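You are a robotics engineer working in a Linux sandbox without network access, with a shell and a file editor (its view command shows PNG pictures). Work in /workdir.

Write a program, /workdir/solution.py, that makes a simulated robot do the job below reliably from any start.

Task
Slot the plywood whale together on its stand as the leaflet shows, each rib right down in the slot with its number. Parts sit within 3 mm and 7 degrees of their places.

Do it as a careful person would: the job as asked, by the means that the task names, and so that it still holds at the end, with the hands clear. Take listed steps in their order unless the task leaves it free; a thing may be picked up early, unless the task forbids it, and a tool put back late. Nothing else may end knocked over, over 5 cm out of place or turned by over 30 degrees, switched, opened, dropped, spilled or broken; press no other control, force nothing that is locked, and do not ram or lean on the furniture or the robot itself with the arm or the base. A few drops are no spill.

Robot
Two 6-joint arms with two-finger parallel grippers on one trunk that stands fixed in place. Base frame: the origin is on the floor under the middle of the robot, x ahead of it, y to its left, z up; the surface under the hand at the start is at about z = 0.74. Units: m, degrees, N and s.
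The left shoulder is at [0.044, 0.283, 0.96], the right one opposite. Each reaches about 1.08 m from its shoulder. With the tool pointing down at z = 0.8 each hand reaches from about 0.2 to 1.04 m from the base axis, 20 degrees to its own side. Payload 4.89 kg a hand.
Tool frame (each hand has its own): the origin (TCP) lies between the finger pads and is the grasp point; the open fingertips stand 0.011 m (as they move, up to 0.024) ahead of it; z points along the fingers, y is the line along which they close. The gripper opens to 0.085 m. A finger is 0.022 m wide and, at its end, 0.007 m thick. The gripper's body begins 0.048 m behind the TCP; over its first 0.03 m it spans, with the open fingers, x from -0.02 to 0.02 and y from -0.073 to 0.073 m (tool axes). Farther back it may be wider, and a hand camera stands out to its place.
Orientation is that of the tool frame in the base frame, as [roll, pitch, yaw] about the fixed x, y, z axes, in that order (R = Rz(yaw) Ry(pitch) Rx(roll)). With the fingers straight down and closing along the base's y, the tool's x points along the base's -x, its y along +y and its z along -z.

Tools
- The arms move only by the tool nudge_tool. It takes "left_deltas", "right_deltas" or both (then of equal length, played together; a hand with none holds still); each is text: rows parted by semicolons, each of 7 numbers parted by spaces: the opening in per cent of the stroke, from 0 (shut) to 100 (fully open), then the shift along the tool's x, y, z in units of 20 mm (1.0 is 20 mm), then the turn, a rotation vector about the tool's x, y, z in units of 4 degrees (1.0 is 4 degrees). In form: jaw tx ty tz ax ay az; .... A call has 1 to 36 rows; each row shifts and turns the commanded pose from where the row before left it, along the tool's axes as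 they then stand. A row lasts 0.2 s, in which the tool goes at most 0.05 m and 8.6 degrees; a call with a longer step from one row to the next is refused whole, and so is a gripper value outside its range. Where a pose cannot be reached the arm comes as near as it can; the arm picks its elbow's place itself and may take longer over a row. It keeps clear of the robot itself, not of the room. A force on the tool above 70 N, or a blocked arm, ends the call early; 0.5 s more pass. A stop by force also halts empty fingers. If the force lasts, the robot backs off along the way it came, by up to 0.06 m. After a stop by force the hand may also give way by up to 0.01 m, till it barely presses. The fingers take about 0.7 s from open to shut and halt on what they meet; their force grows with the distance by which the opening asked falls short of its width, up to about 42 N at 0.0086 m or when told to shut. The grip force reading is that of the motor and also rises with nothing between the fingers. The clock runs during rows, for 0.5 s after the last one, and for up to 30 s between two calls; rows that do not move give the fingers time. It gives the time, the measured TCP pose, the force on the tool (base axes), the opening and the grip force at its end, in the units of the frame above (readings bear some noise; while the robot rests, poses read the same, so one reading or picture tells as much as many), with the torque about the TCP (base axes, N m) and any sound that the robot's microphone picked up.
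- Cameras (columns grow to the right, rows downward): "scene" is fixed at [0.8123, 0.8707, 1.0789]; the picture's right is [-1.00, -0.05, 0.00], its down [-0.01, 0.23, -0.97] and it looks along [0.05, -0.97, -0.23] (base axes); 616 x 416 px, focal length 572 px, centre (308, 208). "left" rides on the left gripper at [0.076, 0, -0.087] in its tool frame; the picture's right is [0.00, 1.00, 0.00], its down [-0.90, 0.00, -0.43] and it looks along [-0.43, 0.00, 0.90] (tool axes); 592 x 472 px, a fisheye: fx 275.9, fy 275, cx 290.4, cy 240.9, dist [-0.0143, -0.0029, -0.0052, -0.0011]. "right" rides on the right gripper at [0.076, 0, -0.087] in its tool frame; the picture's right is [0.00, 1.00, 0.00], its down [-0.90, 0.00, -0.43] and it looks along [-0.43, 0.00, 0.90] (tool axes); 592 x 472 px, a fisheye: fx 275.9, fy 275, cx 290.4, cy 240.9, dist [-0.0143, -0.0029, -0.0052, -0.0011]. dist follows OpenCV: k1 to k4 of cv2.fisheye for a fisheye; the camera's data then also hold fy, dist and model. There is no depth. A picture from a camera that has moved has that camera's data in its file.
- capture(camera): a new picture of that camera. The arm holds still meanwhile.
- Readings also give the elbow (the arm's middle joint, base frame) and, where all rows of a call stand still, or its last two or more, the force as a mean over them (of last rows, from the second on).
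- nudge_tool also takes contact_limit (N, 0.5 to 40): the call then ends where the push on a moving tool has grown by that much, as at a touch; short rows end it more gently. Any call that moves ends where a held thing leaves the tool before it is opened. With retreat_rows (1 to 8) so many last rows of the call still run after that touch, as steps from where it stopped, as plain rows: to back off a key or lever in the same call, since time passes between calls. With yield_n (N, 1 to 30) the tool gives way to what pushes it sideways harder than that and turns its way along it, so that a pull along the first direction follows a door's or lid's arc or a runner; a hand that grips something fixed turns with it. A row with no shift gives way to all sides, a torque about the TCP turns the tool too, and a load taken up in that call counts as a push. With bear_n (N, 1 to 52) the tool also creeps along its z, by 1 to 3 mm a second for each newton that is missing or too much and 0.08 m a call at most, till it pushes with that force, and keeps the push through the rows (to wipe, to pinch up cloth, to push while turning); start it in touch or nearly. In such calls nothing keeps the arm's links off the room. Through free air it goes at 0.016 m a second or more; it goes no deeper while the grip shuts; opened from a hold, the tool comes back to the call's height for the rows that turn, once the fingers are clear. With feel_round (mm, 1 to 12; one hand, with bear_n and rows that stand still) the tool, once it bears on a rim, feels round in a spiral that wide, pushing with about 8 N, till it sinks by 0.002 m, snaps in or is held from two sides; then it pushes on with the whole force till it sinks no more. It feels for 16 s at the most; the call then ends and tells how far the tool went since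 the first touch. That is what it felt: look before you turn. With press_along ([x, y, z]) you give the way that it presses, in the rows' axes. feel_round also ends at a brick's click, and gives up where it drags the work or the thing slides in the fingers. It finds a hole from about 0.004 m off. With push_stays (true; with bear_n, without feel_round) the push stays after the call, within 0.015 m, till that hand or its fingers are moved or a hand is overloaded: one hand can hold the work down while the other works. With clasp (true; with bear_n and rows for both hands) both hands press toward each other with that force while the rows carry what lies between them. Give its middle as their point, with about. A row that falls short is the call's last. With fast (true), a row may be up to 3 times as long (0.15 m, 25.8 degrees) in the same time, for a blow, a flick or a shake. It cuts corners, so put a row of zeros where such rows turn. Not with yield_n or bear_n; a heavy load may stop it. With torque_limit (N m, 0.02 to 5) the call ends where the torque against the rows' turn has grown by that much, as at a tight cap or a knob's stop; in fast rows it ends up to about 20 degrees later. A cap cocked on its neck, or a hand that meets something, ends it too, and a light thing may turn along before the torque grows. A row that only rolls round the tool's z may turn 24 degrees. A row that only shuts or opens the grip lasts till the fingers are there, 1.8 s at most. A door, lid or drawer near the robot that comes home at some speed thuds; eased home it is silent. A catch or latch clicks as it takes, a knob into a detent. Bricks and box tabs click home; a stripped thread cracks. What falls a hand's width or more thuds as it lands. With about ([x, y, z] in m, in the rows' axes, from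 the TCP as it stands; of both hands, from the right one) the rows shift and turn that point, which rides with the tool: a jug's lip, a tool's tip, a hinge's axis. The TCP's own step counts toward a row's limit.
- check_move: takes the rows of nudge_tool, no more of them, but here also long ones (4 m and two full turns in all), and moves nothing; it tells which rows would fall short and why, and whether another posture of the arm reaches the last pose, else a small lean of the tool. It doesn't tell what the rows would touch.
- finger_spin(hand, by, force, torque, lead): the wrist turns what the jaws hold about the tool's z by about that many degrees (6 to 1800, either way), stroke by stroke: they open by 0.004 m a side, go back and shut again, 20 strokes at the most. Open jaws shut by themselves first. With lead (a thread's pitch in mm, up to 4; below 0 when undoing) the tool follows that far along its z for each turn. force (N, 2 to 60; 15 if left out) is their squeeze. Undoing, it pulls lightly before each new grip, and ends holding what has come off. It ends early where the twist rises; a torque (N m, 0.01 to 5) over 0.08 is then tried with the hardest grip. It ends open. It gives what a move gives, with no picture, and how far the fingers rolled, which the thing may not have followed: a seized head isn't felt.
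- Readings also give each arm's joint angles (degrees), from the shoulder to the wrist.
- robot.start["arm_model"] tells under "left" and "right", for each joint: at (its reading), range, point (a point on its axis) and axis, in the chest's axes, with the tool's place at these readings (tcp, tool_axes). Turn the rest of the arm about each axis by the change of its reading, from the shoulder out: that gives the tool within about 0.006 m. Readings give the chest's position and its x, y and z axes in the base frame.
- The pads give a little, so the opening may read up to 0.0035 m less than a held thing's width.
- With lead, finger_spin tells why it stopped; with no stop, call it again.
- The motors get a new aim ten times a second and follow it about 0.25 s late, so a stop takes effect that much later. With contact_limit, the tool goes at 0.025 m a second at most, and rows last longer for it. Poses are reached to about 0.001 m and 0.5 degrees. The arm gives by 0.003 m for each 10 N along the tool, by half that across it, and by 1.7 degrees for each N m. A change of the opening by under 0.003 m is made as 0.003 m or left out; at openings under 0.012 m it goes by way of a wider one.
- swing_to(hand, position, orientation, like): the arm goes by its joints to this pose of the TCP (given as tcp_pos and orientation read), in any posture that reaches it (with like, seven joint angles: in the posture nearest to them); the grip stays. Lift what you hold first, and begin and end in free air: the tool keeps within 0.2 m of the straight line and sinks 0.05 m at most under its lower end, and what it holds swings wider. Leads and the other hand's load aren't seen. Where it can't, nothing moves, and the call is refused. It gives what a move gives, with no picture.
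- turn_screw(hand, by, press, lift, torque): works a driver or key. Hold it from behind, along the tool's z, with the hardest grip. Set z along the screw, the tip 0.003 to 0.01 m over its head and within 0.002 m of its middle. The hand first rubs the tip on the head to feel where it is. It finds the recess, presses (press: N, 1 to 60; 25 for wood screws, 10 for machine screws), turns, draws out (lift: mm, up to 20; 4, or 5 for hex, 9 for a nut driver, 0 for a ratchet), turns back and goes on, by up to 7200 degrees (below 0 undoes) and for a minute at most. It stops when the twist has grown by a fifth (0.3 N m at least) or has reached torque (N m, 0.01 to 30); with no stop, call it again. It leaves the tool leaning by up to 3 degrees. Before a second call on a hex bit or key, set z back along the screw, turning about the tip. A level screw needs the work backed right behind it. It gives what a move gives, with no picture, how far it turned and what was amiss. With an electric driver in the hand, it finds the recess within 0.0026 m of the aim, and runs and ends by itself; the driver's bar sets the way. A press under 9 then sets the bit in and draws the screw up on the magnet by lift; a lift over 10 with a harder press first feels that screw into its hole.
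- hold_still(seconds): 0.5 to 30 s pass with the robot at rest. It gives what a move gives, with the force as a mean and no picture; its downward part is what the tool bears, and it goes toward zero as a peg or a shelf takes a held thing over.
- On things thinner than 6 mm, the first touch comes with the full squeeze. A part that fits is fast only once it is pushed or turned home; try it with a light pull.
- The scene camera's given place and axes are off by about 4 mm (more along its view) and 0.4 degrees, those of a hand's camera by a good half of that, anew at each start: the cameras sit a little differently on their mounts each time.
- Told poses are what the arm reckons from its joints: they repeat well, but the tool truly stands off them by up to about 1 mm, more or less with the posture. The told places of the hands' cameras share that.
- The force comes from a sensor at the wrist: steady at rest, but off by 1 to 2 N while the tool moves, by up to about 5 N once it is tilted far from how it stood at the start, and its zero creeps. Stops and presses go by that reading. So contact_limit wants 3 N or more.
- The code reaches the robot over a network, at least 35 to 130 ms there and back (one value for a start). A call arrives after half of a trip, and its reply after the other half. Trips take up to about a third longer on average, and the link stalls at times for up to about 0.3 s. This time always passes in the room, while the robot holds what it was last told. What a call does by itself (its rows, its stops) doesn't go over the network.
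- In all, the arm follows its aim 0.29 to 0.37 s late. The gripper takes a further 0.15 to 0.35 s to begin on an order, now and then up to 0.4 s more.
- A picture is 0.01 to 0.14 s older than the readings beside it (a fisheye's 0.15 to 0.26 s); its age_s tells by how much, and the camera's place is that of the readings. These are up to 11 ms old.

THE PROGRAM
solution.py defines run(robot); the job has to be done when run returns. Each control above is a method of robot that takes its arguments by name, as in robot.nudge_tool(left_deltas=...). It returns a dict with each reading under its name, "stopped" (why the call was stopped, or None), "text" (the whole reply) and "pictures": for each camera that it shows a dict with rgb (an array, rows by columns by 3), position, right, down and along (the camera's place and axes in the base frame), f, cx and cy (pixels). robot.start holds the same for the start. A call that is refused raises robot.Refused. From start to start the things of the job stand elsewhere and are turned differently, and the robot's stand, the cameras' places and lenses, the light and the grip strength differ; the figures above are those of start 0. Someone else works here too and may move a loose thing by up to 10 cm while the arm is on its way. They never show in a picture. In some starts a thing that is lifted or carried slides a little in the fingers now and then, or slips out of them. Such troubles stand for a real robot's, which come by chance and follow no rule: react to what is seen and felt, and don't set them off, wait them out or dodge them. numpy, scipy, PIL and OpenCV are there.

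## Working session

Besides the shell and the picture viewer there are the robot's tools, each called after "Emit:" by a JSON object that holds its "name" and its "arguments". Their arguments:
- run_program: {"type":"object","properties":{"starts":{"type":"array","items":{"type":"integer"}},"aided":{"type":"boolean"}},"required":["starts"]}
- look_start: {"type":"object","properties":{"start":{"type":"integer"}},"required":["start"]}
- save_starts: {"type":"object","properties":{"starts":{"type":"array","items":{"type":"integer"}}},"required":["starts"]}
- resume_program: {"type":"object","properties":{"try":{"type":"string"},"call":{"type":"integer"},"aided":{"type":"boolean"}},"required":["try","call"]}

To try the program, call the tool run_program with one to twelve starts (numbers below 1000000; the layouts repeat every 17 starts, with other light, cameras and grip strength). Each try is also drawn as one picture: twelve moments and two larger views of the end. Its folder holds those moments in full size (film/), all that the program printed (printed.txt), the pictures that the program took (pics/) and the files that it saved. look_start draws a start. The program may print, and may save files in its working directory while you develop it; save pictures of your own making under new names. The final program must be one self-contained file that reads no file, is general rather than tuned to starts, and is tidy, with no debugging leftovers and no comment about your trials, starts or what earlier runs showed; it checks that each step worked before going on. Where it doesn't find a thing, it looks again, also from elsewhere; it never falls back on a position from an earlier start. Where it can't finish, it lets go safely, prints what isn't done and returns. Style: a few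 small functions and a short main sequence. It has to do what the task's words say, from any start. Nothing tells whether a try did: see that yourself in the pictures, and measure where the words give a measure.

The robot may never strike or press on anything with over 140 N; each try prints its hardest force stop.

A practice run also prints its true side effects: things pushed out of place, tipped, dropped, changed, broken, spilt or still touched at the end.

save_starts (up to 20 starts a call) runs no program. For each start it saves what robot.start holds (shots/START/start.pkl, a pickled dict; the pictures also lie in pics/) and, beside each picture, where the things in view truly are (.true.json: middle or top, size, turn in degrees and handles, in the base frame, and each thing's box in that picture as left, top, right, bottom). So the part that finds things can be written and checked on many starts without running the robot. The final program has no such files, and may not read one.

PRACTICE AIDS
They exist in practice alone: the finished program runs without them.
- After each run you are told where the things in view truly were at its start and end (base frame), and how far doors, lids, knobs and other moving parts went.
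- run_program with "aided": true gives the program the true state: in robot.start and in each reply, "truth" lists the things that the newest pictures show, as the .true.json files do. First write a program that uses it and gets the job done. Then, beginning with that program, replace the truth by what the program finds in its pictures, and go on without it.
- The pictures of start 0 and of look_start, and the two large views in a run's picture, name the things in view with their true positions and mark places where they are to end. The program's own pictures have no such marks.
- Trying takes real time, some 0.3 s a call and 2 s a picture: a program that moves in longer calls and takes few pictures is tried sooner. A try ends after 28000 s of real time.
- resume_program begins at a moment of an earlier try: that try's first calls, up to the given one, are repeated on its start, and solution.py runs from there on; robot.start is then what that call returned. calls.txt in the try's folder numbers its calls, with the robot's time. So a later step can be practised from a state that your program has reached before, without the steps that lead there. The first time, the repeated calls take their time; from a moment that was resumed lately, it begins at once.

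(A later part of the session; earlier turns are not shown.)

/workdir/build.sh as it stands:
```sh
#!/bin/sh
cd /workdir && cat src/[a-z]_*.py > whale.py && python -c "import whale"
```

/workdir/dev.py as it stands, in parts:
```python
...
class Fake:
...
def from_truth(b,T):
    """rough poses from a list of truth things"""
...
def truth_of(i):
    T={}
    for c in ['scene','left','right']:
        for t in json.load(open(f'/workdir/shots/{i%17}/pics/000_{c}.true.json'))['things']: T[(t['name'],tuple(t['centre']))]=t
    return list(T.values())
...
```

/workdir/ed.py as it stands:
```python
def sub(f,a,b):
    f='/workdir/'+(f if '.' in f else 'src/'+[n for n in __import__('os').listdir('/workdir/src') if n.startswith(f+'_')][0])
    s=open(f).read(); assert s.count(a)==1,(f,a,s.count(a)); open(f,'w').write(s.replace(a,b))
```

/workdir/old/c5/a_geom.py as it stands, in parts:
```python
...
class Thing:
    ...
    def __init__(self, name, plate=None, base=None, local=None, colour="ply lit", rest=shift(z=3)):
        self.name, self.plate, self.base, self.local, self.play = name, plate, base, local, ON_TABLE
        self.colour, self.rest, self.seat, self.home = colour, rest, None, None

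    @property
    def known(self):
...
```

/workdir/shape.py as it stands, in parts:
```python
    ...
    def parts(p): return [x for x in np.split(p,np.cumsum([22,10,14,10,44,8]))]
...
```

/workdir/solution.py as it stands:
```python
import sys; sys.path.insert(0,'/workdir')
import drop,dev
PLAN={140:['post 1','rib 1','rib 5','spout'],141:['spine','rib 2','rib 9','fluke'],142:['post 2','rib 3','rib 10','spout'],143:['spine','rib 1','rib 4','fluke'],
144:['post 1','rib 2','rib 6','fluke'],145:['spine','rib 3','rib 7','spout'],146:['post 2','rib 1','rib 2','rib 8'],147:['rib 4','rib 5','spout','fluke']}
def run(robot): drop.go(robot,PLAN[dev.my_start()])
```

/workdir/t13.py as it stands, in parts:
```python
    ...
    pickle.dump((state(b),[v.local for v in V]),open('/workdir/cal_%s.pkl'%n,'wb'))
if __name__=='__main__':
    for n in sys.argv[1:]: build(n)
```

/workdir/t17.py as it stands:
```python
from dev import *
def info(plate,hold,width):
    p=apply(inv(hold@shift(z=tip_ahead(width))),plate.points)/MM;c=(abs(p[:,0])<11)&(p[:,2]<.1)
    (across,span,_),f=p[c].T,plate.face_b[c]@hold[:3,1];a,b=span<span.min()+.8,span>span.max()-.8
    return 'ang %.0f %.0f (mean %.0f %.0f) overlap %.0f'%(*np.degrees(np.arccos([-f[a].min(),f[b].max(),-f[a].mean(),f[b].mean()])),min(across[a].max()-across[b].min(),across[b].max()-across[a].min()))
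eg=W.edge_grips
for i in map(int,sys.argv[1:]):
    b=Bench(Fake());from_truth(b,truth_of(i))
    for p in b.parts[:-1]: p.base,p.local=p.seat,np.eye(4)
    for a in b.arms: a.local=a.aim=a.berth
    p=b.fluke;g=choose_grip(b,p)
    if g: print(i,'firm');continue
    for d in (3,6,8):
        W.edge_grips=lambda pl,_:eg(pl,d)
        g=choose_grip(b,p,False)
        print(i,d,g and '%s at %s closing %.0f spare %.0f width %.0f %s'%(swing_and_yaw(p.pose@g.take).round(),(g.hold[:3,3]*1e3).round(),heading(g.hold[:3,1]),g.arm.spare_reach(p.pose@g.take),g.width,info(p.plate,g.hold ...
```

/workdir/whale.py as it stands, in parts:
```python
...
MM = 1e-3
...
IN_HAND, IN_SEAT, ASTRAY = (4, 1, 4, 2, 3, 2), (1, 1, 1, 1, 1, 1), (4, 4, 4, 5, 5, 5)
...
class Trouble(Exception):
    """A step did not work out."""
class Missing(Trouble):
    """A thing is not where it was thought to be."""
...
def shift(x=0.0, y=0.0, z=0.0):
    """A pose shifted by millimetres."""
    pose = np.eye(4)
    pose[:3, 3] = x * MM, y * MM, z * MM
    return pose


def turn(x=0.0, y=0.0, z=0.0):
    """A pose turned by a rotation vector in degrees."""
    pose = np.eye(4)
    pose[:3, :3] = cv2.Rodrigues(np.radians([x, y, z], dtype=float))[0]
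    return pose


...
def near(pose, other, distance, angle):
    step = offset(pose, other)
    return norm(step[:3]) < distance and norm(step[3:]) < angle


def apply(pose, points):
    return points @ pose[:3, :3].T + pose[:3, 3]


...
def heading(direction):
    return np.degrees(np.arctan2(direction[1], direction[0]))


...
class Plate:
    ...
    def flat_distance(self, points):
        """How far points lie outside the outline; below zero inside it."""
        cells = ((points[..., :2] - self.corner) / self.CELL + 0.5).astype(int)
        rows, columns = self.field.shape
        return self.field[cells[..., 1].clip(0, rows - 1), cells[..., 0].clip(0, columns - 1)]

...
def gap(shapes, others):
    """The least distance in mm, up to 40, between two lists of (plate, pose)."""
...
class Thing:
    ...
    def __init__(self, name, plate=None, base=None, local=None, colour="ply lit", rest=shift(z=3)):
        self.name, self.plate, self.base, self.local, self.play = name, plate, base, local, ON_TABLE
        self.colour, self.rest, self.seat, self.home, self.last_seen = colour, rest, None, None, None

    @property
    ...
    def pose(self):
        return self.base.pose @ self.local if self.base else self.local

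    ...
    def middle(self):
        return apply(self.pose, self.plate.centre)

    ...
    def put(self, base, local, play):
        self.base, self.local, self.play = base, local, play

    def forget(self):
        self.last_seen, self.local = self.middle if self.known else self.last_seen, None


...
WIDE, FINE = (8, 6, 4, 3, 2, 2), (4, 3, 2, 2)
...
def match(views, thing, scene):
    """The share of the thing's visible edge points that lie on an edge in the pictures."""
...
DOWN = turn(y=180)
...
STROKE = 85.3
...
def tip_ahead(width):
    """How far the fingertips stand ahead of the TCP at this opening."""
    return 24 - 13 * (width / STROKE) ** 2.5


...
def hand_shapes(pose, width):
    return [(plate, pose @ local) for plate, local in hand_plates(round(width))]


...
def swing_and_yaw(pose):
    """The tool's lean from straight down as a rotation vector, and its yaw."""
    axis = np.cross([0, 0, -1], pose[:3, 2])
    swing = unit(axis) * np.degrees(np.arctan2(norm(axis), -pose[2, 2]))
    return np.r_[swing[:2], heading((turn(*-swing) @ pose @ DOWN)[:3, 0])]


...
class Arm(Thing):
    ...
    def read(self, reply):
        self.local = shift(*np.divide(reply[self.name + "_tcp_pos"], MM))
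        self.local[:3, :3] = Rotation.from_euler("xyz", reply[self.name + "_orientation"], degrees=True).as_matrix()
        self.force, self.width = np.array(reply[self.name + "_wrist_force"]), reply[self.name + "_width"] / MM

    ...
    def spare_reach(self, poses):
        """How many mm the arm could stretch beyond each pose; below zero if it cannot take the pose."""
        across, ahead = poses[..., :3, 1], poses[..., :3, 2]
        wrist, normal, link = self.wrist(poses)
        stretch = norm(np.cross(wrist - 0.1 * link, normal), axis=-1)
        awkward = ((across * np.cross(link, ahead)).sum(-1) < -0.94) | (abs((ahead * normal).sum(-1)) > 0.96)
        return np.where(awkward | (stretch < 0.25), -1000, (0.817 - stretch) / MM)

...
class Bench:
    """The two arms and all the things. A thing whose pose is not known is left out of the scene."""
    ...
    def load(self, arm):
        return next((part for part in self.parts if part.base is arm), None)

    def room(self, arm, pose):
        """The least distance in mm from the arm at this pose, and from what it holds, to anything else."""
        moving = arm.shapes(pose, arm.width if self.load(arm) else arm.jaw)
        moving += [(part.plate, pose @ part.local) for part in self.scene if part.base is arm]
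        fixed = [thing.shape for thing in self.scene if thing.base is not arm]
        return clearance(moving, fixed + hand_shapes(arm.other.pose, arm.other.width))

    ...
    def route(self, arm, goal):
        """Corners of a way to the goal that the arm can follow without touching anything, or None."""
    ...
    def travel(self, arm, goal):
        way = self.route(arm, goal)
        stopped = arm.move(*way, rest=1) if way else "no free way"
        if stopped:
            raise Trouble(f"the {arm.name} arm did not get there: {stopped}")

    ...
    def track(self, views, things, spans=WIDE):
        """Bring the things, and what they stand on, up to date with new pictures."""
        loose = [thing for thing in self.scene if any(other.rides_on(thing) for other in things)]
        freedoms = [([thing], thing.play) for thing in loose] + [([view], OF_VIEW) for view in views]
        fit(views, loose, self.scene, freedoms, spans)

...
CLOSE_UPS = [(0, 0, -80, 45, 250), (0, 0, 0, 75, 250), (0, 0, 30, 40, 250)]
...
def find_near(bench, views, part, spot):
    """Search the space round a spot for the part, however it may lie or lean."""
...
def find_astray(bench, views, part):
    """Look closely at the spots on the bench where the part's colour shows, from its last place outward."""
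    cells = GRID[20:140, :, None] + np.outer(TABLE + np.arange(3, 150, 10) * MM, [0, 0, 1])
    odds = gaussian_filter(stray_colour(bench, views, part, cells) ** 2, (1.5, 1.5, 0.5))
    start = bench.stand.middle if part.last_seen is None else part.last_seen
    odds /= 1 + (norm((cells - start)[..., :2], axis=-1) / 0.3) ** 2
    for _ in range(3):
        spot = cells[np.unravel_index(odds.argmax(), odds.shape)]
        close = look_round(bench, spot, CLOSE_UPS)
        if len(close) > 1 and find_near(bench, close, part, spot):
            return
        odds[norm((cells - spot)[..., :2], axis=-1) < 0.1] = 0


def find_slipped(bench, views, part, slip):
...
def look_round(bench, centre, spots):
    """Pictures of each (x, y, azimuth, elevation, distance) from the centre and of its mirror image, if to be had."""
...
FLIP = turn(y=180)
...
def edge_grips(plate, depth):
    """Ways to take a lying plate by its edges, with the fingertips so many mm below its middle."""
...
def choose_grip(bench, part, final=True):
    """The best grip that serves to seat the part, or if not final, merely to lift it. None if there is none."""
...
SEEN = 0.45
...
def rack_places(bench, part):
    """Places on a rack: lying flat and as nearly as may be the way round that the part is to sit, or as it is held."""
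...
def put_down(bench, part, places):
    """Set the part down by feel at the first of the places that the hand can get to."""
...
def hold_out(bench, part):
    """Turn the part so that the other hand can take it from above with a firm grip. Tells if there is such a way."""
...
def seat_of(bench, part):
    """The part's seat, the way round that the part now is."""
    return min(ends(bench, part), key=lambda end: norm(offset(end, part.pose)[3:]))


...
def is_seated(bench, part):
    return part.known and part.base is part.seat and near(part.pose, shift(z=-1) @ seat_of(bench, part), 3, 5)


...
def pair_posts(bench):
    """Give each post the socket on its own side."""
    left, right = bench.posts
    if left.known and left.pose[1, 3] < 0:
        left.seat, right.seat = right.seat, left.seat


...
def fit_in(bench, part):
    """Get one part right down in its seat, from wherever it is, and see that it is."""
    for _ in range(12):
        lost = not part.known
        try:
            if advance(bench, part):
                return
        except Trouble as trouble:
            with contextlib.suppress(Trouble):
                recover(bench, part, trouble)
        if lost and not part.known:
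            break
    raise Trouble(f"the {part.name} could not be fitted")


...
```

```bash
cd /workdir && export OMP_NUM_THREADS=1 OPENBLAS_NUM_THREADS=1 && python - <<'EOF'
from ed import sub
sub('f','''            grips += [grip for tilt in range(-45, 46, 15) if''','''            grips += [grip for tilt in EDGE_TILTS if''')
sub('f','''range(-60, 61, 10), range(70, 291, 10)
''','''range(-60, 61, 10), range(70, 291, 10)
EDGE_TILTS = (0, 15, -15, 30, -30, 45, -45, 53, -53, 60, -60)
''')
sub('f','''    if overlap < 0 or square < 0.83 or not 12 < width < STROKE - 4:
        return None
    lever = abs(apply(inv(line), plate.balance)[0]) / plate.radius
    hold = tips @ shift(0, span.min() + width / 2, -tip_ahead(width))
    return min(overlap, 8) / 4 + 10 * square - 5 * lever - abs(tilt) / 25 - max(width - 70, 0) / 8, hold, width, np.zeros(3)
''','''    if overlap < 0 or square < 0.88 or not 12 < width < STROKE - 4:
        return None
    lever = abs(apply(inv(line), plate.balance)[0]) / plate.radius
    merit = min(overlap, 6) / 1.5 + 20 * square - 10 - 5 * lever - abs(tilt) / 25 - max(width - 70, 0) / 8
    return merit, tips @ shift(0, span.min() + width / 2, -tip_ahead(width)), width, np.zeros(3)
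''')
EOF
./build.sh; sed -i 's/(3,6,8)/(3,7)/' t17.py; echo 2 4 8 9 11 12 16 | xargs -P2 -n4 python t17.py | sort -n
python - <<'EOF'
from dev import *
b=Bench(Fake())
for p in [b.ribs[0],b.ribs[1],b.ribs[2],b.spout,b.posts[0]]:
    t=time.time();g=edge_grips(p.plate,3);print(p.name,len(g),max([x[0] for x in g],default=0),round(time.time()-t,1))
EOF
```

```text
2 3 [ 18. -24.  36.] at [-10.   3.  21.] closing -114 spare 24 width 42 ang 2 2 (mean 5 4) overlap 8
2 7 [ 20. -22.  42.] at [-7.  2. 17.] closing -108 spare 20 width 43 ang 6 4 (mean 16 4) overlap 8
4 3 [-17. -25. -34.] at [17.  6. 21.] closing 132 spare 3 width 42 ang 0 16 (mean 4 16) overlap 2
4 7 [-14. -26. -28.] at [20.  9. 17.] closing 138 spare 6 width 44 ang 6 22 (mean 6 22) overlap 2
8 3 [ 24. -18.  54.] at [-13.   4.  21.] closing -120 spare 29 width 41 ang 4 0 (mean 8 6) overlap 9
8 7 [ 26. -15.  60.] at [-13.   4.  17.] closing -114 spare 21 width 42 ang 2 2 (mean 7 5) overlap 8
9 3 [14. -6. 67.] at [-13.   4.  21.] closing -114 spare 28 width 42 ang 2 2 (mean 16 4) overlap 11
9 7 [14. -6. 67.] at [-16.   5.  17.] closing -114 spare 27 width 42 ang 2 2 (mean 7 5) overlap 9
11 3 [ 41. -19.  65.] at [-18.   6.  20.] closing -138 spare 8 width 42 ang 22 6 (mean 22 6) overlap 1
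11 7 [ 41. -19.  65.] at [-20.   9.  16.] closing -138 spare 5 width 43 ang 22 6 (mean 22 6) overlap 2
12 3 [ 43. -31.  54.] at [-8.  1. 19.] closing -120 spare 13 width 41 ang 4 0 (mean 4 4) overlap 6
12 7 [ 33. -30.  48.] at [-21.   9.  16.] closing -126 spare 12 width 40 ang 10 6 (mean 10 6) overlap 2
16 3 [13. -7. 61.] at [-13.   4.  21.] closing -114 spare 16 width 42 ang 2 2 (mean 16 4) overlap 11
16 7 [ 28. -12.  67.] at [-7.  2. 17.] closing -108 spare 42 width 43 ang 6 4 (mean 16 4) overlap 8
rib 1 0 0 1.4
rib 2 296 5.971206281927733 1.3
rib 3 2088 11.693481477265129 1.2
spout 3522 13.828851625332884 0.8
post 1 2808 13.48612073912294 1.0
```

```bash
cd /workdir && export OMP_NUM_THREADS=1 OPENBLAS_NUM_THREADS=1 && python - <<'EOF'
from ed import sub
sub('f','''def edge_grips(plate, depth):
    """Ways to take a lying plate by its edges, with the fingertips so many mm below its middle."""''','''def edge_grips(plate):
    """Ways to take a lying plate by its edges, with the fingertips as low as its underside."""''')
sub('f','shift(aside, 0, -depth)','shift(aside, 0, -3)')
sub('f','edge_grips(part.plate, 8 if part.base is bench.cradle else 3)','edge_grips(part.plate)')
sub('f','EDGE_TILTS = (0, 15, -15, 30, -30, 45, -45, 53, -53, 60, -60)\n','')
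sub('f','in EDGE_TILTS if','in range(-45, 46, 15) if')
EOF
./build.sh; cat > t18.py <<'EOF'
from dev import *
W.Bench.travel=lambda *a:None
for name in sys.argv[1:]:
    b=Bench(Fake());from_truth(b,truth_of(6));p=[q for q in b.parts if q.name==name.replace('_',' ')][0]
    for q in b.parts[:b.parts.index(p)]: q.base,q.local=q.seat,np.eye(4)
    for a in b.arms: a.local=a.aim=a.berth
    G=sorted(edge_grips(p.plate),key=lambda g:-g[0]);arm=b.right;out=[]
    for ang in range(0,360,45):
        g=[(m,h@r,w) for m,h,w,_ in G for r in (np.eye(4),turn(z=180)) if abs((heading((h@r)[:3,0])-ang+180)%360-180)<15 and h[2,2]<0][:1]
        if not g: out.append('%d:-'%ang);continue
        m,h,w=g[0];arm.width=w;arm.local=arm.aim=shift(700,-200,950)@DOWN;p.put(arm,inv(h),IN_HAND)
        out.append('%d:%s(%.0f)'%(ang,'Y' if hold_out(b,p) else 'n',m))
    print(name,' '.join(out),flush=True)
EOF
echo rib_10 rib_9 rib_7 rib_3 post_2 spout | timeout 550 xargs -P2 -n1 python t18.py
```

```text
rib_10 0:Y(14) 45:n(12) 90:n(14) 135:Y(12) 180:Y(14) 225:n(12) 270:n(14) 315:Y(12)
rib_7 0:Y(14) 45:Y(14) 90:Y(14) 135:Y(14) 180:Y(14) 225:Y(14) 270:Y(14) 315:Y(14)
rib_3 0:Y(7) 45:- 90:Y(12) 135:- 180:Y(7) 225:- 270:Y(12) 315:-
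post_2 0:Y(9) 45:- 90:Y(13) 135:- 180:Y(9) 225:- 270:Y(13) 315:-
spout 0:Y(12) 45:Y(11) 90:Y(14) 135:Y(11) 180:Y(12) 225:Y(11) 270:Y(14) 315:Y(11)
rib_9 0:Y(14) 45:Y(13) 90:n(14) 135:Y(13) 180:Y(14) 225:Y(13) 270:n(14) 315:Y(13)
```

```bash
cd /workdir && export OMP_NUM_THREADS=1 OPENBLAS_NUM_THREADS=1 && python - <<'EOF'
from ed import sub
sub('f','''    merit = min(overlap, 6) / 1.5 + 20 * square - 10 - 5 * lever - abs(tilt) / 25 - max(width - 70, 0) / 8
''','''    merit = min(overlap, 6) / 1.5 + 20 * square - 10 - 5 * lever - abs(tilt) / 25 - max(width - 70, 0) / 8
    merit -= 3 * line[0, 1] ** 2  # fingers on both flanks leave the other hand little room
''')
sub('a','''        self.colour, self.rest, self.seat, self.home, self.last_seen = colour, rest, None, None, None
''','''        self.colour, self.rest, self.seat, self.home = colour, rest, None, None
        self.last_seen, self.searched = None, []
''')
sub('a','''        self.last_seen, self.local = self.middle if self.known else self.last_seen, None
''','''        if self.known:
            self.last_seen, self.searched = self.middle, []
        self.local = None
''')
sub('e','''    for _ in range(3):
        spot = cells[np.unravel_index(odds.argmax(), odds.shape)]
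        close = look_round(bench, spot, CLOSE_UPS)
        if len(close) > 1 and find_near(bench, close, part, spot):
            return
        odds[norm((cells - spot)[..., :2], axis=-1) < 0.1] = 0
''','''    for _ in range(3):
        visits = sum(norm((cells - spot)[..., :2], axis=-1) < 0.1 for spot in part.searched)
        spot = cells[np.unravel_index((odds / 20.0 ** visits).argmax(), odds.shape)]
        close = look_round(bench, spot, CLOSE_UPS)
        if len(close) > 1 and find_near(bench, close, part, spot):
            return
        part.searched.append(spot)
''')
sub('g','for _ in range(12):\n        lost','for _ in range(18):\n        lost')
EOF
./build.sh; cat > t17b.py <<'EOF'
from dev import *
for i in map(int,sys.argv[1:]):
    b=Bench(Fake());from_truth(b,truth_of(i))
    for p in b.parts[:-1]: p.base,p.local=p.seat,np.eye(4)
    for a in b.arms: a.local=a.aim=a.berth
    p=b.fluke;g=choose_grip(b,p) or choose_grip(b,p,False)
    print(i,g and '%s at %s closing %.0f spare %.0f width %.0f'%(swing_and_yaw(p.pose@g.take).round(),(g.hold[:3,3]*1e3).round(),heading(g.hold[:3,1]),g.arm.spare_reach(p.pose@g.take),g.width),flush=True)
EOF
echo 2 4 8 9 11 12 16 | xargs -P2 -n4 python t17b.py | sort -n; grep -A60 "DROP rib 8" runs/048_start146/dev.txt | grep -c ASTRAY; python - <<'EOF'
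import pickle
L=pickle.load(open('/workdir/runs/048_start146/log.pkl','rb'))
seen=[(l['call'],t['centre']) for l in L if l['call']>640 for t in l['truth'] or [] if t['name']=='whale rib' and abs(max(t['size'])-.051)<.002]
print(len(seen),seen[:2],seen[-1:])
L=pickle.load(open('/workdir/runs/048_start147/log.pkl','rb'))
seen=[(l['call'],t['centre']) for l in L if l['call']>160 for t in l['truth'] or [] if t['name']=='whale rib' and abs(max(t['size'])-.051)<.002]
print(len(seen),seen[:2],seen[-1:])
EOF
```

```text
2 [ 18. -24.  36.] at [-10.   3.  21.] closing -114 spare 24 width 42
4 [-17. -25. -34.] at [17.  6. 21.] closing 132 spare 3 width 42
8 [ 26. -15.  60.] at [-10.   3.  21.] closing -114 spare 23 width 42
9 [14. -6. 67.] at [-13.   4.  21.] closing -114 spare 28 width 42
11 [ 41. -19.  65.] at [-18.   6.  20.] closing -138 spare 8 width 42
12 [ 36. -26.  54.] at [-10.   3.  20.] closing -120 spare 6 width 41
16 [13. -7. 61.] at [-13.   4.  21.] closing -114 spare 16 width 42
24
168 [(642, [0.748, 0.269, 0.771]), (644, [0.748, 0.269, 0.771])] [(1018, [0.82, 0.557, 0.013])]
805 [(170, [0.826, 0.634, 0.027]), (172, [0.826, 0.634, 0.027])] [(2044, [0.826, 0.634, 0.027])]
```

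```bash
cd /workdir && python - <<'EOF'
from ed import sub
sub('g','''    before = next(take @ shift(z=-mm) for mm in range(20, 120, 4)
                  if gap(hand_shapes(take @ shift(z=-mm), 0), [(part.plate, np.eye(4))]) > 15)
''','''    backs = [take @ shift(z=-mm) for mm in range(20, 120, 4)]
    before = next((back for back in backs if gap(hand_shapes(back, 0), [(part.plate, np.eye(4))]) > 15), backs[-1])
''')
sub('g','''    if not part.known:
        raise Missing("it is nowhere to be seen")
    if part.base is part.seat:
''','''    if not is_located(part):
        raise Missing("it or its seat is nowhere to be seen")
    if part.base is None and near(part.pose, seat_of(bench, part), 6, 6):
        part.put(part.seat, inv(part.seat.pose) @ part.pose, IN_SEAT)
    if part.base is part.seat:
''')
sub('g','''def advance(bench, part):''','''def is_located(part):
    return part.known and part.seat.known


def advance(bench, part):''')
sub('g','''        lost = not part.known
''','''        lost = not is_located(part)
''')
sub('g','if lost and not part.known:','if lost and not is_located(part):')
sub('g','''    views = look_round(bench, bench.spine.middle, [(0, 0.05, -50, 35, 330), (0, 0.05, 10, 45, 300)])
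    bench.track(views, bench.parts, FINE)
    return [part for part in bench.parts if match(views, part, bench.scene) < SEEN or not is_seated(bench, part)]
''','''    views = look_round(bench, bench.spine.middle, [(0, 0.05, -50, 35, 330), (0, 0.05, 10, 45, 300)])
    bench.track(views, bench.parts, FINE)
    return [part for part in bench.parts if not is_seated(bench, part) or match(views, part, bench.scene) < SEEN]
''')
sub('g','''        put_down(bench, part, [part.home, *rack_places(bench, part)])
''','''        homes = [part.home] if part.home.base and part.home.known else []
        put_down(bench, part, [*homes, *rack_places(bench, part)])
''')
sub('g','''    flat = turn(z=heading(part.seat.pose[:3, 1]) - 90) @ (FLIP if part.pose[2, 2] < 0 else np.eye(4))
''','''    yaw = heading(part.seat.pose[:3, 1]) - 90 if part.seat.known else 0
    flat = turn(z=yaw) @ (FLIP if part.pose[2, 2] < 0 else np.eye(4))
''')
sub('b','''    for span in spans:
        rows,''','''    for span in spans if views and things else ():
        rows,''')
EOF
./build.sh; awk 'length>120{print FILENAME":"FNR": "length": "$0}' src/*.py; python -m pyflakes whale.py 2>&1 | head; wc -l whale.py
```

```text
src/a_geom.py:139: 121:         """Which edge points stand out, seen along these lines: the silhouette, creases, and a face that is turned up."""
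src/e_find.py:7: 121:            "lit": (0.5, -0.16, 0.13), "blue": (-0.2, -0.6, 0.6), "pale": (0.45, -0.2, 0.31), "black": (-1.4, -0.25, 0.4)}
src/g_job.py:255: 122:         if arm.spare_reach(shift(z=60) @ pose) > 5 and bench.room(arm, pose) > 1 and bench.route(arm, shift(z=45) @ pose):
python3.13: No module named pyflakes
1534 whale.py
```

```bash
cd /workdir && python - <<'EOF'
from ed import sub
sub('a','"""Which edge points stand out, seen along these lines: the silhouette, creases, and a face that is turned up."""','"""Which edge points stand out along these lines of sight: the silhouette, creases, and an upturned face."""')
sub('e','''COLOURS = {"table": (0, 0, 0), "walnut": (-0.32, 0.05, 0.1), "grey": (-0.5, -0.16, 0.26), "ply": (0.2, -0.1, 0.05),
           "lit": (0.5, -0.16, 0.13), "blue": (-0.2, -0.6, 0.6), "pale": (0.45, -0.2, 0.31), "black": (-1.4, -0.25, 0.4)}
''','''COLOURS = {"table": (0, 0, 0), "walnut": (-0.32, 0.05, 0.1), "grey": (-0.5, -0.16, 0.26),
           "ply": (0.2, -0.1, 0.05), "lit": (0.5, -0.16, 0.13), "blue": (-0.2, -0.6, 0.6),
           "pale": (0.45, -0.2, 0.31), "black": (-1.4, -0.25, 0.4)}
''')
sub('g','''        if arm.spare_reach(shift(z=60) @ pose) > 5 and bench.room(arm, pose) > 1 and bench.route(arm, shift(z=45) @ pose):
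            break
    else:
        raise Trouble(f"the {arm.name} hand cannot get at the {part.name}")
    bench.travel(arm, shift(z=45) @ pose)
''','''        over = shift(z=45) @ pose
        if arm.spare_reach(shift(z=60) @ pose) > 5 and bench.room(arm, pose) > 1 and bench.route(arm, over):
            break
    else:
        raise Trouble(f"the {arm.name} hand cannot get at the {part.name}")
    bench.travel(arm, over)
''')
EOF
./build.sh; awk 'length>120{print FILENAME":"FNR}' src/*.py; python - <<'EOF'
import ast,re,collections
s=open('/workdir/whale.py').read();t=ast.parse(s)
names=set()
for n in ast.walk(t):
    if isinstance(n,(ast.FunctionDef,ast.ClassDef)): names.add(n.name)
    if isinstance(n,ast.Name) and isinstance(n.ctx,ast.Store): names.add(n.id)
    if isinstance(n,ast.alias): names.add(n.asname or n.name)
    if isinstance(n,ast.Attribute) and isinstance(n.ctx,ast.Store): names.add(n.attr)
print('used once:',[n for n in names if len(re.findall(r'\b%s\b'%re.escape(n),s))<2])
print('longest:',sorted([(n.end_lineno-n.lineno+1,n.name) for n in ast.walk(t) if isinstance(n,ast.FunctionDef)])[-6:])
print(re.findall(r'open\(|import dev|truth|pickle',s))
EOF
cp whale.py solution.py; mkdir -p old/c8; cp -r src whale.py old/c8/
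```

```text
used once: ['run']
longest: [(22, 'move'), (23, 'find_near'), (24, '__init__'), (26, 'fit'), (26, 'survey'), (27, 'pick')]
[]
```

Emit:
{"name": "run_program", "arguments": {"starts": [204,205,206,208,215]}}

```text
start 204: the program ran to its end; ended at 1516 s after 644 calls; force stops 0; side effects: none; picture: runs/049_start204/film.png
truly, at the start (base frame, m): whale stand middle [0.818, -0.063, 0.752], turned -94.0 degrees; forked post middle [0.736, 0.323, 0.788], turned -12.0 degrees; forked post middle [0.675, -0.324, 0.788], turned 15.0 degrees; whale spine middle [0.972, 0.001, 0.798], turned -88.0 degrees; whale rib middle [0.878, 0.268, 0.793], turned -12.0 degrees; whale rib middle [0.843, -0.37, 0.791], turned 15.0 degrees; whale rib middle [0.745, -0.295, 0.788], turned 15.0 degrees; whale rib middle [0.783, 0.187, 0.785], turned -12.0 degrees; whale rib middle [0.815, -0.266, 0.782], turned 15.0 degrees; whale rib middle [0.855, 0.163, 0.778], turned -12.0 degrees; whale rib middle [0.772, -0.396, 0.775], turned 15.0 degrees; whale rib middle [0.806, 0.289, 0.771], turned -12.0 degrees; whale rib middle [0.699, -0.411, 0.768], turned 15.0 degrees; whale rib middle [0.721, 0.252, 0.764], turned -12.0 degrees; water spout middle [0.706, 0.186, 0.779], turned -12.0 degrees; tail fluke middle [0.962, -0.313, 0.757], turned -13.0 degrees
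truly, at the end (base frame, m): whale stand middle [0.819, -0.063, 0.752], turned -94.0 degrees; forked post middle [0.825, 0.028, 0.792], turned -94.0 degrees; forked post middle [0.812, -0.154, 0.792], turned -94.0 degrees; whale spine middle [0.817, -0.079, 0.849], turned -94.0 degrees; whale rib middle [0.826, 0.041, 0.839], turned 86.0 degrees; whale rib middle [0.824, 0.015, 0.838], turned 86.0 degrees; whale rib middle [0.822, -0.011, 0.835], turned -94.0 degrees; whale rib middle [0.821, -0.037, 0.832], turned 87.0 degrees; whale rib middle [0.818, -0.063, 0.829], turned -97.0 degrees; whale rib middle [0.817, -0.089, 0.828], turned 86.0 degrees; whale rib middle [0.815, -0.115, 0.828], turned -95.0 degrees; whale rib middle [0.698, -0.411, 0.768], turned 15.0 degrees; whale rib middle [0.721, 0.252, 0.764], turned -12.0 degrees; water spout middle [0.706, 0.186, 0.779], turned -12.0 degrees; tail fluke middle [0.962, -0.313, 0.757], turned -13.0 degrees; slotted rack middle [0.757, -0.343, 0.75], turned -75.0 degrees
rib 8: it has slipped out of the fingers
rib 8: it or its seat is nowhere to be seen
Stopped: the rib 8 could not be fitted
Not done: rib 8, rib 9, rib 10, spout, fluke

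start 205: the program ran to its end; ended at 2565 s after 1008 calls; force stops 0; side effects: wh rib10 on the floor; picture: runs/049_start205/film.png
truly, at the start (base frame, m): whale stand middle [0.807, -0.069, 0.752], turned -84.0 degrees; forked post middle [0.683, 0.309, 0.788], turned -3.0 degrees; forked post middle [0.681, -0.389, 0.788], turned 10.0 degrees; whale spine middle [0.909, -0.016, 0.798], turned -90.0 degrees; whale rib middle [0.831, 0.278, 0.793], turned -3.0 degrees; whale rib middle [0.844, -0.451, 0.791], turned 10.0 degrees; whale rib middle [0.754, -0.367, 0.788], turned 10.0 degrees; whale rib middle [0.751, 0.182, 0.785], turned -3.0 degrees; whale rib middle [0.826, -0.345, 0.782], turned 10.0 degrees; whale rib middle [0.826, 0.17, 0.778], turned -3.0 degrees; whale rib middle [0.771, -0.471, 0.775], turned 10.0 degrees; whale rib middle [0.757, 0.287, 0.771], turned -3.0 degrees; whale rib middle [0.696, -0.478, 0.768], turned 10.0 degrees; whale rib middle [0.679, 0.236, 0.764], turned -3.0 degrees; water spout middle [0.675, 0.169, 0.779], turned -3.0 degrees; tail fluke middle [0.957, -0.387, 0.757], turned 0.0 degrees
truly, at the end (base frame, m): whale stand middle [0.807, -0.069, 0.752], turned -84.0 degrees; forked post middle [0.797, 0.022, 0.792], turned -84.0 degrees; forked post middle [0.817, -0.159, 0.792], turned -84.0 degrees; whale spine middle [0.809, -0.085, 0.849], turned -84.0 degrees; whale rib middle [0.796, 0.035, 0.839], turned -83.0 degrees; whale rib middle [0.799, 0.009, 0.838], turned 96.0 degrees; whale rib middle [0.801, -0.017, 0.835], turned -84.0 degrees; whale rib middle [0.805, -0.043, 0.832], turned 96.0 degrees; whale rib middle [0.807, -0.069, 0.829], turned -85.0 degrees; whale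 rib middle [0.81, -0.094, 0.828], turned 97.0 degrees; whale rib middle [0.813, -0.12, 0.828], turned -84.0 degrees; whale rib middle [0.816, -0.146, 0.831], turned 97.0 degrees; whale rib middle [0.818, -0.172, 0.836], turned -84.0 degrees; whale rib middle [0.635, -0.054, 0.003], turned -11.0 degrees; water spout middle [0.675, 0.169, 0.779], turned -3.0 degrees; tail fluke middle [0.957, -0.387, 0.757], turned 0.0 degrees
rib 10: it has slipped out of the fingers
rib 10: it or its seat is nowhere to be seen
rib 10: the rib 10 is not where it was
rib 10: it or its seat is nowhere to be seen
rib 10: there is no grip within reach
rib 10: there is no grip within reach
rib 10: there is no grip within reach
rib 10: there is no grip within reach
rib 10: there is no grip within reach
rib 10: there is no grip within reach
rib 10: there is no grip within reach
rib 10: the fingers did not get hold of it
rib 10: there is no grip within reach
rib 10: the fingers did not get hold of it
rib 10: there is no grip within reach
rib 10: the fingers did not get hold of it
rib 10: there is no grip within reach
Stopped: the rib 10 could not be fitted
Not done: rib 10, spout, fluke

start 206: the program ran to its end; ended at 1147 s after 535 calls; force stops 0; side effects: none; picture: runs/049_start206/film.png
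truly, at the start (base frame, m): whale stand middle [0.828, -0.021, 0.752], turned -79.0 degrees; forked post middle [0.788, 0.374, 0.788], turned 0.0 degrees; forked post middle [0.724, -0.269, 0.788], turned 5.0 degrees; whale spine middle [1.008, -0.035, 0.798], turned -78.0 degrees; whale rib middle [0.938, 0.351, 0.793], turned 0.0 degrees; whale rib middle [0.881, -0.344, 0.791], turned 5.0 degrees; whale rib middle [0.798, -0.253, 0.788], turned 5.0 degrees; whale rib middle [0.863, 0.251, 0.785], turned 0.0 degrees; whale rib middle [0.872, -0.236, 0.782], turned 5.0 degrees; whale rib middle [0.938, 0.243, 0.778], turned 0.0 degrees; whale rib middle [0.807, -0.357, 0.775], turned 5.0 degrees; whale rib middle [0.863, 0.356, 0.771], turned 0.0 degrees; whale rib middle [0.732, -0.358, 0.768], turned 5.0 degrees; whale rib middle [0.788, 0.301, 0.764], turned 0.0 degrees; water spout middle [0.788, 0.234, 0.779], turned 0.0 degrees; tail fluke middle [1.052, -0.334, 0.757], turned -30.0 degrees
truly, at the end (base frame, m): whale stand middle [0.828, -0.021, 0.752], turned -79.0 degrees; forked post middle [0.81, 0.068, 0.792], turned -79.0 degrees; forked post middle [0.846, -0.111, 0.792], turned -79.0 degrees; whale spine middle [0.831, -0.037, 0.849], turned -79.0 degrees; whale rib middle [0.808, 0.08, 0.839], turned -79.0 degrees; whale rib middle [0.813, 0.055, 0.838], turned -79.0 degrees; whale rib middle [0.818, 0.029, 0.835], turned -79.0 degrees; whale rib middle [0.823, 0.004, 0.832], turned 102.0 degrees; whale rib middle [0.828, -0.022, 0.829], turned -79.0 degrees; whale rib middle [0.834, -0.047, 0.828], turned 102.0 degrees; whale rib middle [0.838, -0.073, 0.828], turned -79.0 degrees; whale rib middle [0.843, -0.098, 0.831], turned 102.0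 degrees; whale rib middle [0.849, -0.123, 0.835], turned 102.0 degrees; whale rib middle [0.854, -0.149, 0.842], turned 102.0 degrees; water spout middle [0.802, 0.108, 0.886], turned -79.0 degrees; tail fluke middle [0.866, -0.212, 0.893], turned -79.0 degrees
rib 10: the left arm did not get there: fell short
The whale is slotted together.

start 208: the program ran to its end; ended at 1446 s after 632 calls; force stops 0; side effects: none; picture: runs/049_start208/film.png
truly, at the start (base frame, m): whale stand middle [0.85, -0.111, 0.752], turned -107.0 degrees; forked post middle [0.698, 0.222, 0.788], turned 19.0 degrees; forked post middle [0.725, -0.379, 0.788], turned -16.0 degrees; whale spine middle [0.984, -0.109, 0.798], turned -90.0 degrees; whale rib middle [0.847, 0.248, 0.793], turned 19.0 degrees; whale rib middle [0.846, -0.504, 0.791], turned -16.0 degrees; whale rib middle [0.8, -0.39, 0.788], turned -16.0 degrees; whale rib middle [0.808, 0.129, 0.785], turned 19.0 degrees; whale rib middle [0.875, -0.401, 0.782], turned -16.0 degrees; whale rib middle [0.882, 0.146, 0.778], turned 19.0 degrees; whale rib middle [0.772, -0.491, 0.775], turned -16.0 degrees; whale rib middle [0.774, 0.229, 0.771], turned 19.0 degrees; whale rib middle [0.701, -0.466, 0.768], turned -16.0 degrees; whale rib middle [0.721, 0.153, 0.764], turned 19.0 degrees; water spout middle [0.742, 0.089, 0.779], turned 19.0 degrees; tail fluke middle [1.068, -0.421, 0.757], turned 14.0 degrees
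truly, at the end (base frame, m): whale stand middle [0.851, -0.111, 0.752], turned -107.0 degrees; forked post middle [0.877, -0.024, 0.792], turned -107.0 degrees; forked post middle [0.825, -0.199, 0.792], turned -107.0 degrees; whale spine middle [0.846, -0.127, 0.849], turned -107.0 degrees; whale rib middle [0.88, -0.012, 0.839], turned -107.0 degrees; whale rib middle [0.873, -0.037, 0.838], turned 74.0 degrees; whale rib middle [0.865, -0.062, 0.835], turned -107.0 degrees; whale rib middle [0.858, -0.086, 0.832], turned 74.0 degrees; whale rib middle [0.85, -0.111, 0.829], turned -107.0 degrees; whale rib middle [0.843, -0.136, 0.828], turned 74.0 degrees; whale rib middle [0.836, -0.161, 0.828], turned -107.0 degrees; whale rib middle [0.829, -0.186, 0.831], turned -107.0 degrees; whale rib middle [0.821, -0.211, 0.835], turned -107.0 degrees; whale rib middle [0.813, -0.236, 0.842], turned -107.0 degrees; water spout middle [0.888, 0.015, 0.886], turned 73.0 degrees; tail fluke middle [0.795, -0.297, 0.893], turned -107.0 degrees
rib 8: it has slipped out of the fingers
The whale is slotted together.

start 215: the program ran to its end; ended at 1106 s after 512 calls; force stops 0; side effects: none; picture: runs/049_start215/film.png
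truly, at the start (base frame, m): whale stand middle [0.76, 0.037, 0.752], turned -73.0 degrees; forked post middle [0.699, 0.37, 0.788], turned 5.0 degrees; forked post middle [0.681, -0.204, 0.788], turned -1.0 degrees; whale spine middle [0.939, 0.107, 0.798], turned -90.0 degrees; whale rib middle [0.851, 0.361, 0.793], turned 5.0 degrees; whale rib middle [0.829, -0.295, 0.791], turned -1.0 degrees; whale rib middle [0.756, -0.195, 0.788], turned -1.0 degrees; whale rib middle [0.785, 0.254, 0.785], turned 5.0 degrees; whale rib middle [0.831, -0.187, 0.782], turned -1.0 degrees; whale rib middle [0.86, 0.253, 0.778], turned 5.0 degrees; whale rib middle [0.754, -0.3, 0.775], turned -1.0 degrees; whale rib middle [0.776, 0.359, 0.771], turned 5.0 degrees; whale rib middle [0.679, -0.294, 0.768], turned -1.0 degrees; whale rib middle [0.706, 0.297, 0.764], turned 5.0 degrees; water spout middle [0.712, 0.231, 0.779], turned 5.0 degrees; tail fluke middle [1.045, -0.169, 0.757], turned 23.0 degrees
truly, at the end (base frame, m): whale stand middle [0.76, 0.037, 0.752], turned -73.0 degrees; forked post middle [0.733, 0.124, 0.792], turned -73.0 degrees; forked post middle [0.787, -0.05, 0.792], turned -73.0 degrees; whale spine middle [0.765, 0.021, 0.849], turned -73.0 degrees; whale rib middle [0.73, 0.136, 0.839], turned -73.0 degrees; whale rib middle [0.737, 0.111, 0.838], turned 107.0 degrees; whale rib middle [0.745, 0.086, 0.835], turned -73.0 degrees; whale rib middle [0.752, 0.061, 0.832], turned -73.0 degrees; whale rib middle [0.76, 0.036, 0.829], turned -73.0 degrees; whale rib middle [0.768, 0.012, 0.828], turned -73.0 degrees; whale rib middle [0.776, -0.013, 0.828], turned -73.0 degrees; whale rib middle [0.783, -0.038, 0.831], turned -73.0 degrees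; whale rib middle [0.791, -0.063, 0.835], turned 107.0 degrees; whale rib middle [0.799, -0.088, 0.842], turned 107.0 degrees; water spout middle [0.721, 0.163, 0.886], turned 107.0 degrees; tail fluke middle [0.817, -0.149, 0.893], turned -73.0 degrees
The whale is slotted together.
```

```bash
cd /workdir && export OMP_NUM_THREADS=1 OPENBLAS_NUM_THREADS=1 && cat > t19.py <<'EOF'
"""how much of each part the chosen grip covers, and how far the part may sink before the pads lose it"""
from dev import *
PAD=np.array(list(itertools.product(range(-10,11,1),[0],range(-13,24,1))))*MM
def cover(plate,hold,s=0): return int((plate.flat_distance(apply(shift(y=s)@hold,PAD))<0).sum())
def margin(plate,hold): return next(s for s in range(80) if cover(plate,hold,s)<25)
if __name__=='__main__':
  for i in map(int,sys.argv[1:]):
    b=Bench(Fake());from_truth(b,truth_of(i));pair_posts(b);out=[];t=time.time()
    for a in b.arms: a.local=a.aim=a.berth
    for p in b.parts[:-1]:
        g=choose_grip(b,p)
        out.append('%s %s'%(p.name.replace('rib ','r').replace('post ','p'),'%d/%d/%d'%(margin(p.plate,g.hold),cover(p.plate,g.hold),np.degrees(np.arcsin(g.hold[0,2]))) if g else None))
        p.base,p.local=p.seat,np.eye(4)
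    print(i,' '.join(out),round(time.time()-t),flush=True)
EOF
echo 0 1 4 6 9 12 | xargs -P2 -n3 python t19.py
python - <<'EOF'
import glob,re
ev=[]
for d in sorted(glob.glob('/workdir/runs/0[234][0-9]_*')):
    if d.split('/')[-1][:3] not in ('026','028','038','045','047','048'): continue
    try: L=open(d+'/dev.txt').read().split('\n')
    except Exception: continue
    cur=''
    for l in L:
        m=re.match(r'^(post \d|rib \d+|spine|spout|fluke) #',l)
        if m: cur=m[1];dropped=False
        if 'DROP' in l: dropped=True
        if 'SLIPPED' in l and abs(float(l.split()[2]))>4 and not dropped: ev.append((cur,l.split()[2]))
        if 'left the tool' in l and 'STOPPED' in l and not dropped: ev.append((cur,'OUT'))
import collections
D=collections.defaultdict(list)
for k,v in ev: D[k].append(v)
for k in sorted(D): print(k,D[k])
EOF
```

```text
0 p1 32/617/0 p2 32/617/0 spine 36/692/39 r1 31/654/0 r2 25/527/0 r3 25/525/0 r4 25/523/0 r5 28/502/-20 r6 26/474/10 r7 24/443/0 r8 14/200/10 r9 15/201/0 r10 7/69/20 spout 24/468/0 72
6 p1 32/617/0 p2 32/617/0 spine 20/419/39 r1 31/654/0 r2 25/527/0 r3 25/525/0 r4 25/523/0 r5 25/496/0 r6 26/474/10 r7 24/443/0 r8 12/171/20 r9 15/201/0 r10 7/73/-10 spout 24/468/0 90
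1 p1 32/617/0 p2 32/617/0 spine 29/509/-29 r1 31/654/0 r2 25/527/0 r3 25/525/0 r4 25/523/0 r5 25/496/0 r6 26/474/10 r7 24/443/0 r8 12/171/20 r9 15/201/0 r10 7/73/-10 spout 24/468/0 84
9 p1 32/617/0 p2 32/617/0 spine 28/523/20 r1 31/654/0 r2 25/527/0 r3 25/525/0 r4 25/523/0 r5 25/496/0 r6 24/457/0 r7 24/443/0 r8 16/249/0 r9 15/201/0 r10 10/97/10 spout 24/468/0 82
12 p1 30/578/-10 p2 32/617/0 spine 33/588/-20 r1 33/674/-10 r2 27/548/10 r3 26/524/10 r4 28/522/20 r5 26/478/-10 r6 31/449/29 r7 24/443/0 r8 12/161/39 r9 15/201/0 r10 7/73/-10 spout 24/480/-10 67
4 p1 30/578/-10 p2 32/617/0 spine 33/622/-10 r1 33/674/-10 r2 27/548/10 r3 25/525/0 r4 28/522/20 r5 25/496/0 r6 28/434/20 r7 24/443/0 r8 12/171/20 r9 15/201/0 r10 7/69/20 spout 24/477/10 96
fluke ['OUT', 'OUT']
post 1 ['-22.6']
post 2 ['OUT', '-5.1', 'OUT']
rib 1 ['-19.8']
rib 2 ['-11.2', '-19.0']
rib 3 ['-24.8', '-13.3', '-11.8', '-14.5']
rib 4 ['-21.5', '-20.5']
rib 6 ['OUT']
rib 7 ['OUT', 'OUT', 'OUT']
rib 8 ['OUT', 'OUT']
spine ['-5.9']
spout ['-10.4', 'OUT']
```

```bash
cd /workdir; ls; wc -l src/*.py; cat build.sh; cat ed.py
```

```text
__pycache__
ang.py
ba.py
body.py
build.sh
cal4.pkl
cal_008.pkl
cal_011.pkl
cal_038_start100.pkl
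cal_038_start101.pkl
cal_038_start102.pkl
cal_038_start103.pkl
cal_038_start105.pkl
cal_038_start107.pkl
cal_038_start108.pkl
cal_038_start109.pkl
cal_042_start110.pkl
cal_042_start111.pkl
cal_042_start112.pkl
cal_042_start113.pkl
cal_045_start114.pkl
cal_045_start115.pkl
cal_045_start116.pkl
cal_045_start117.pkl
cal_045_start118.pkl
cal_045_start119.pkl
cal_045_start120.pkl
cal_045_start121.pkl
cal_045_start123.pkl
cal_045_start130.pkl
cal_s18.pkl
cal_s19.pkl
cal_s20.pkl
cal_s21.pkl
cal_s22.pkl
cal_s23.pkl
cal_s24.pkl
cal_s25.pkl
col.py
core.py
det.py
dev.py
drop.py
e1.py
e2.py
e3.py
e4.py
e5.py
ed.py
ev.py
fit.py
full.py
fx.py
kin.py
leaf.py
m.py
models.py
mot.py
o1.txt
o2.txt
old
ov.py
ov2.py
pics
reach.py
reach2.py
rect.py
ref.py
rep.py
res.py
rig.py
runs
shape.py
shape2.py
shots
slides.py
solution.py
spine.pkl
src
start0
t1.py
t10.py
t11.py
t12.py
t13.py
t14.py
t15.py
t16.py
t17.py
t17b.py
t18.py
t19.py
t2.py
t3.py
t4.py
t5.py
t6.py
t7.py
t8.py
t9.py
top.py
tr.py
v
whale.py
  283 src/a_geom.py
  154 src/b_vision.py
  138 src/c_arm.py
  117 src/d_bench.py
  242 src/e_find.py
  136 src/f_grip.py
  466 src/g_job.py
 1536 total
#!/bin/sh
cd /workdir && cat src/[a-z]_*.py > whale.py && python -c "import whale"
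def sub(f,a,b):
    f='/workdir/'+(f if '.' in f else 'src/'+[n for n in __import__('os').listdir('/workdir/src') if n.startswith(f+'_')][0])
    s=open(f).read(); assert s.count(a)==1,(f,a,s.count(a)); open(f,'w').write(s.replace(a,b))
```

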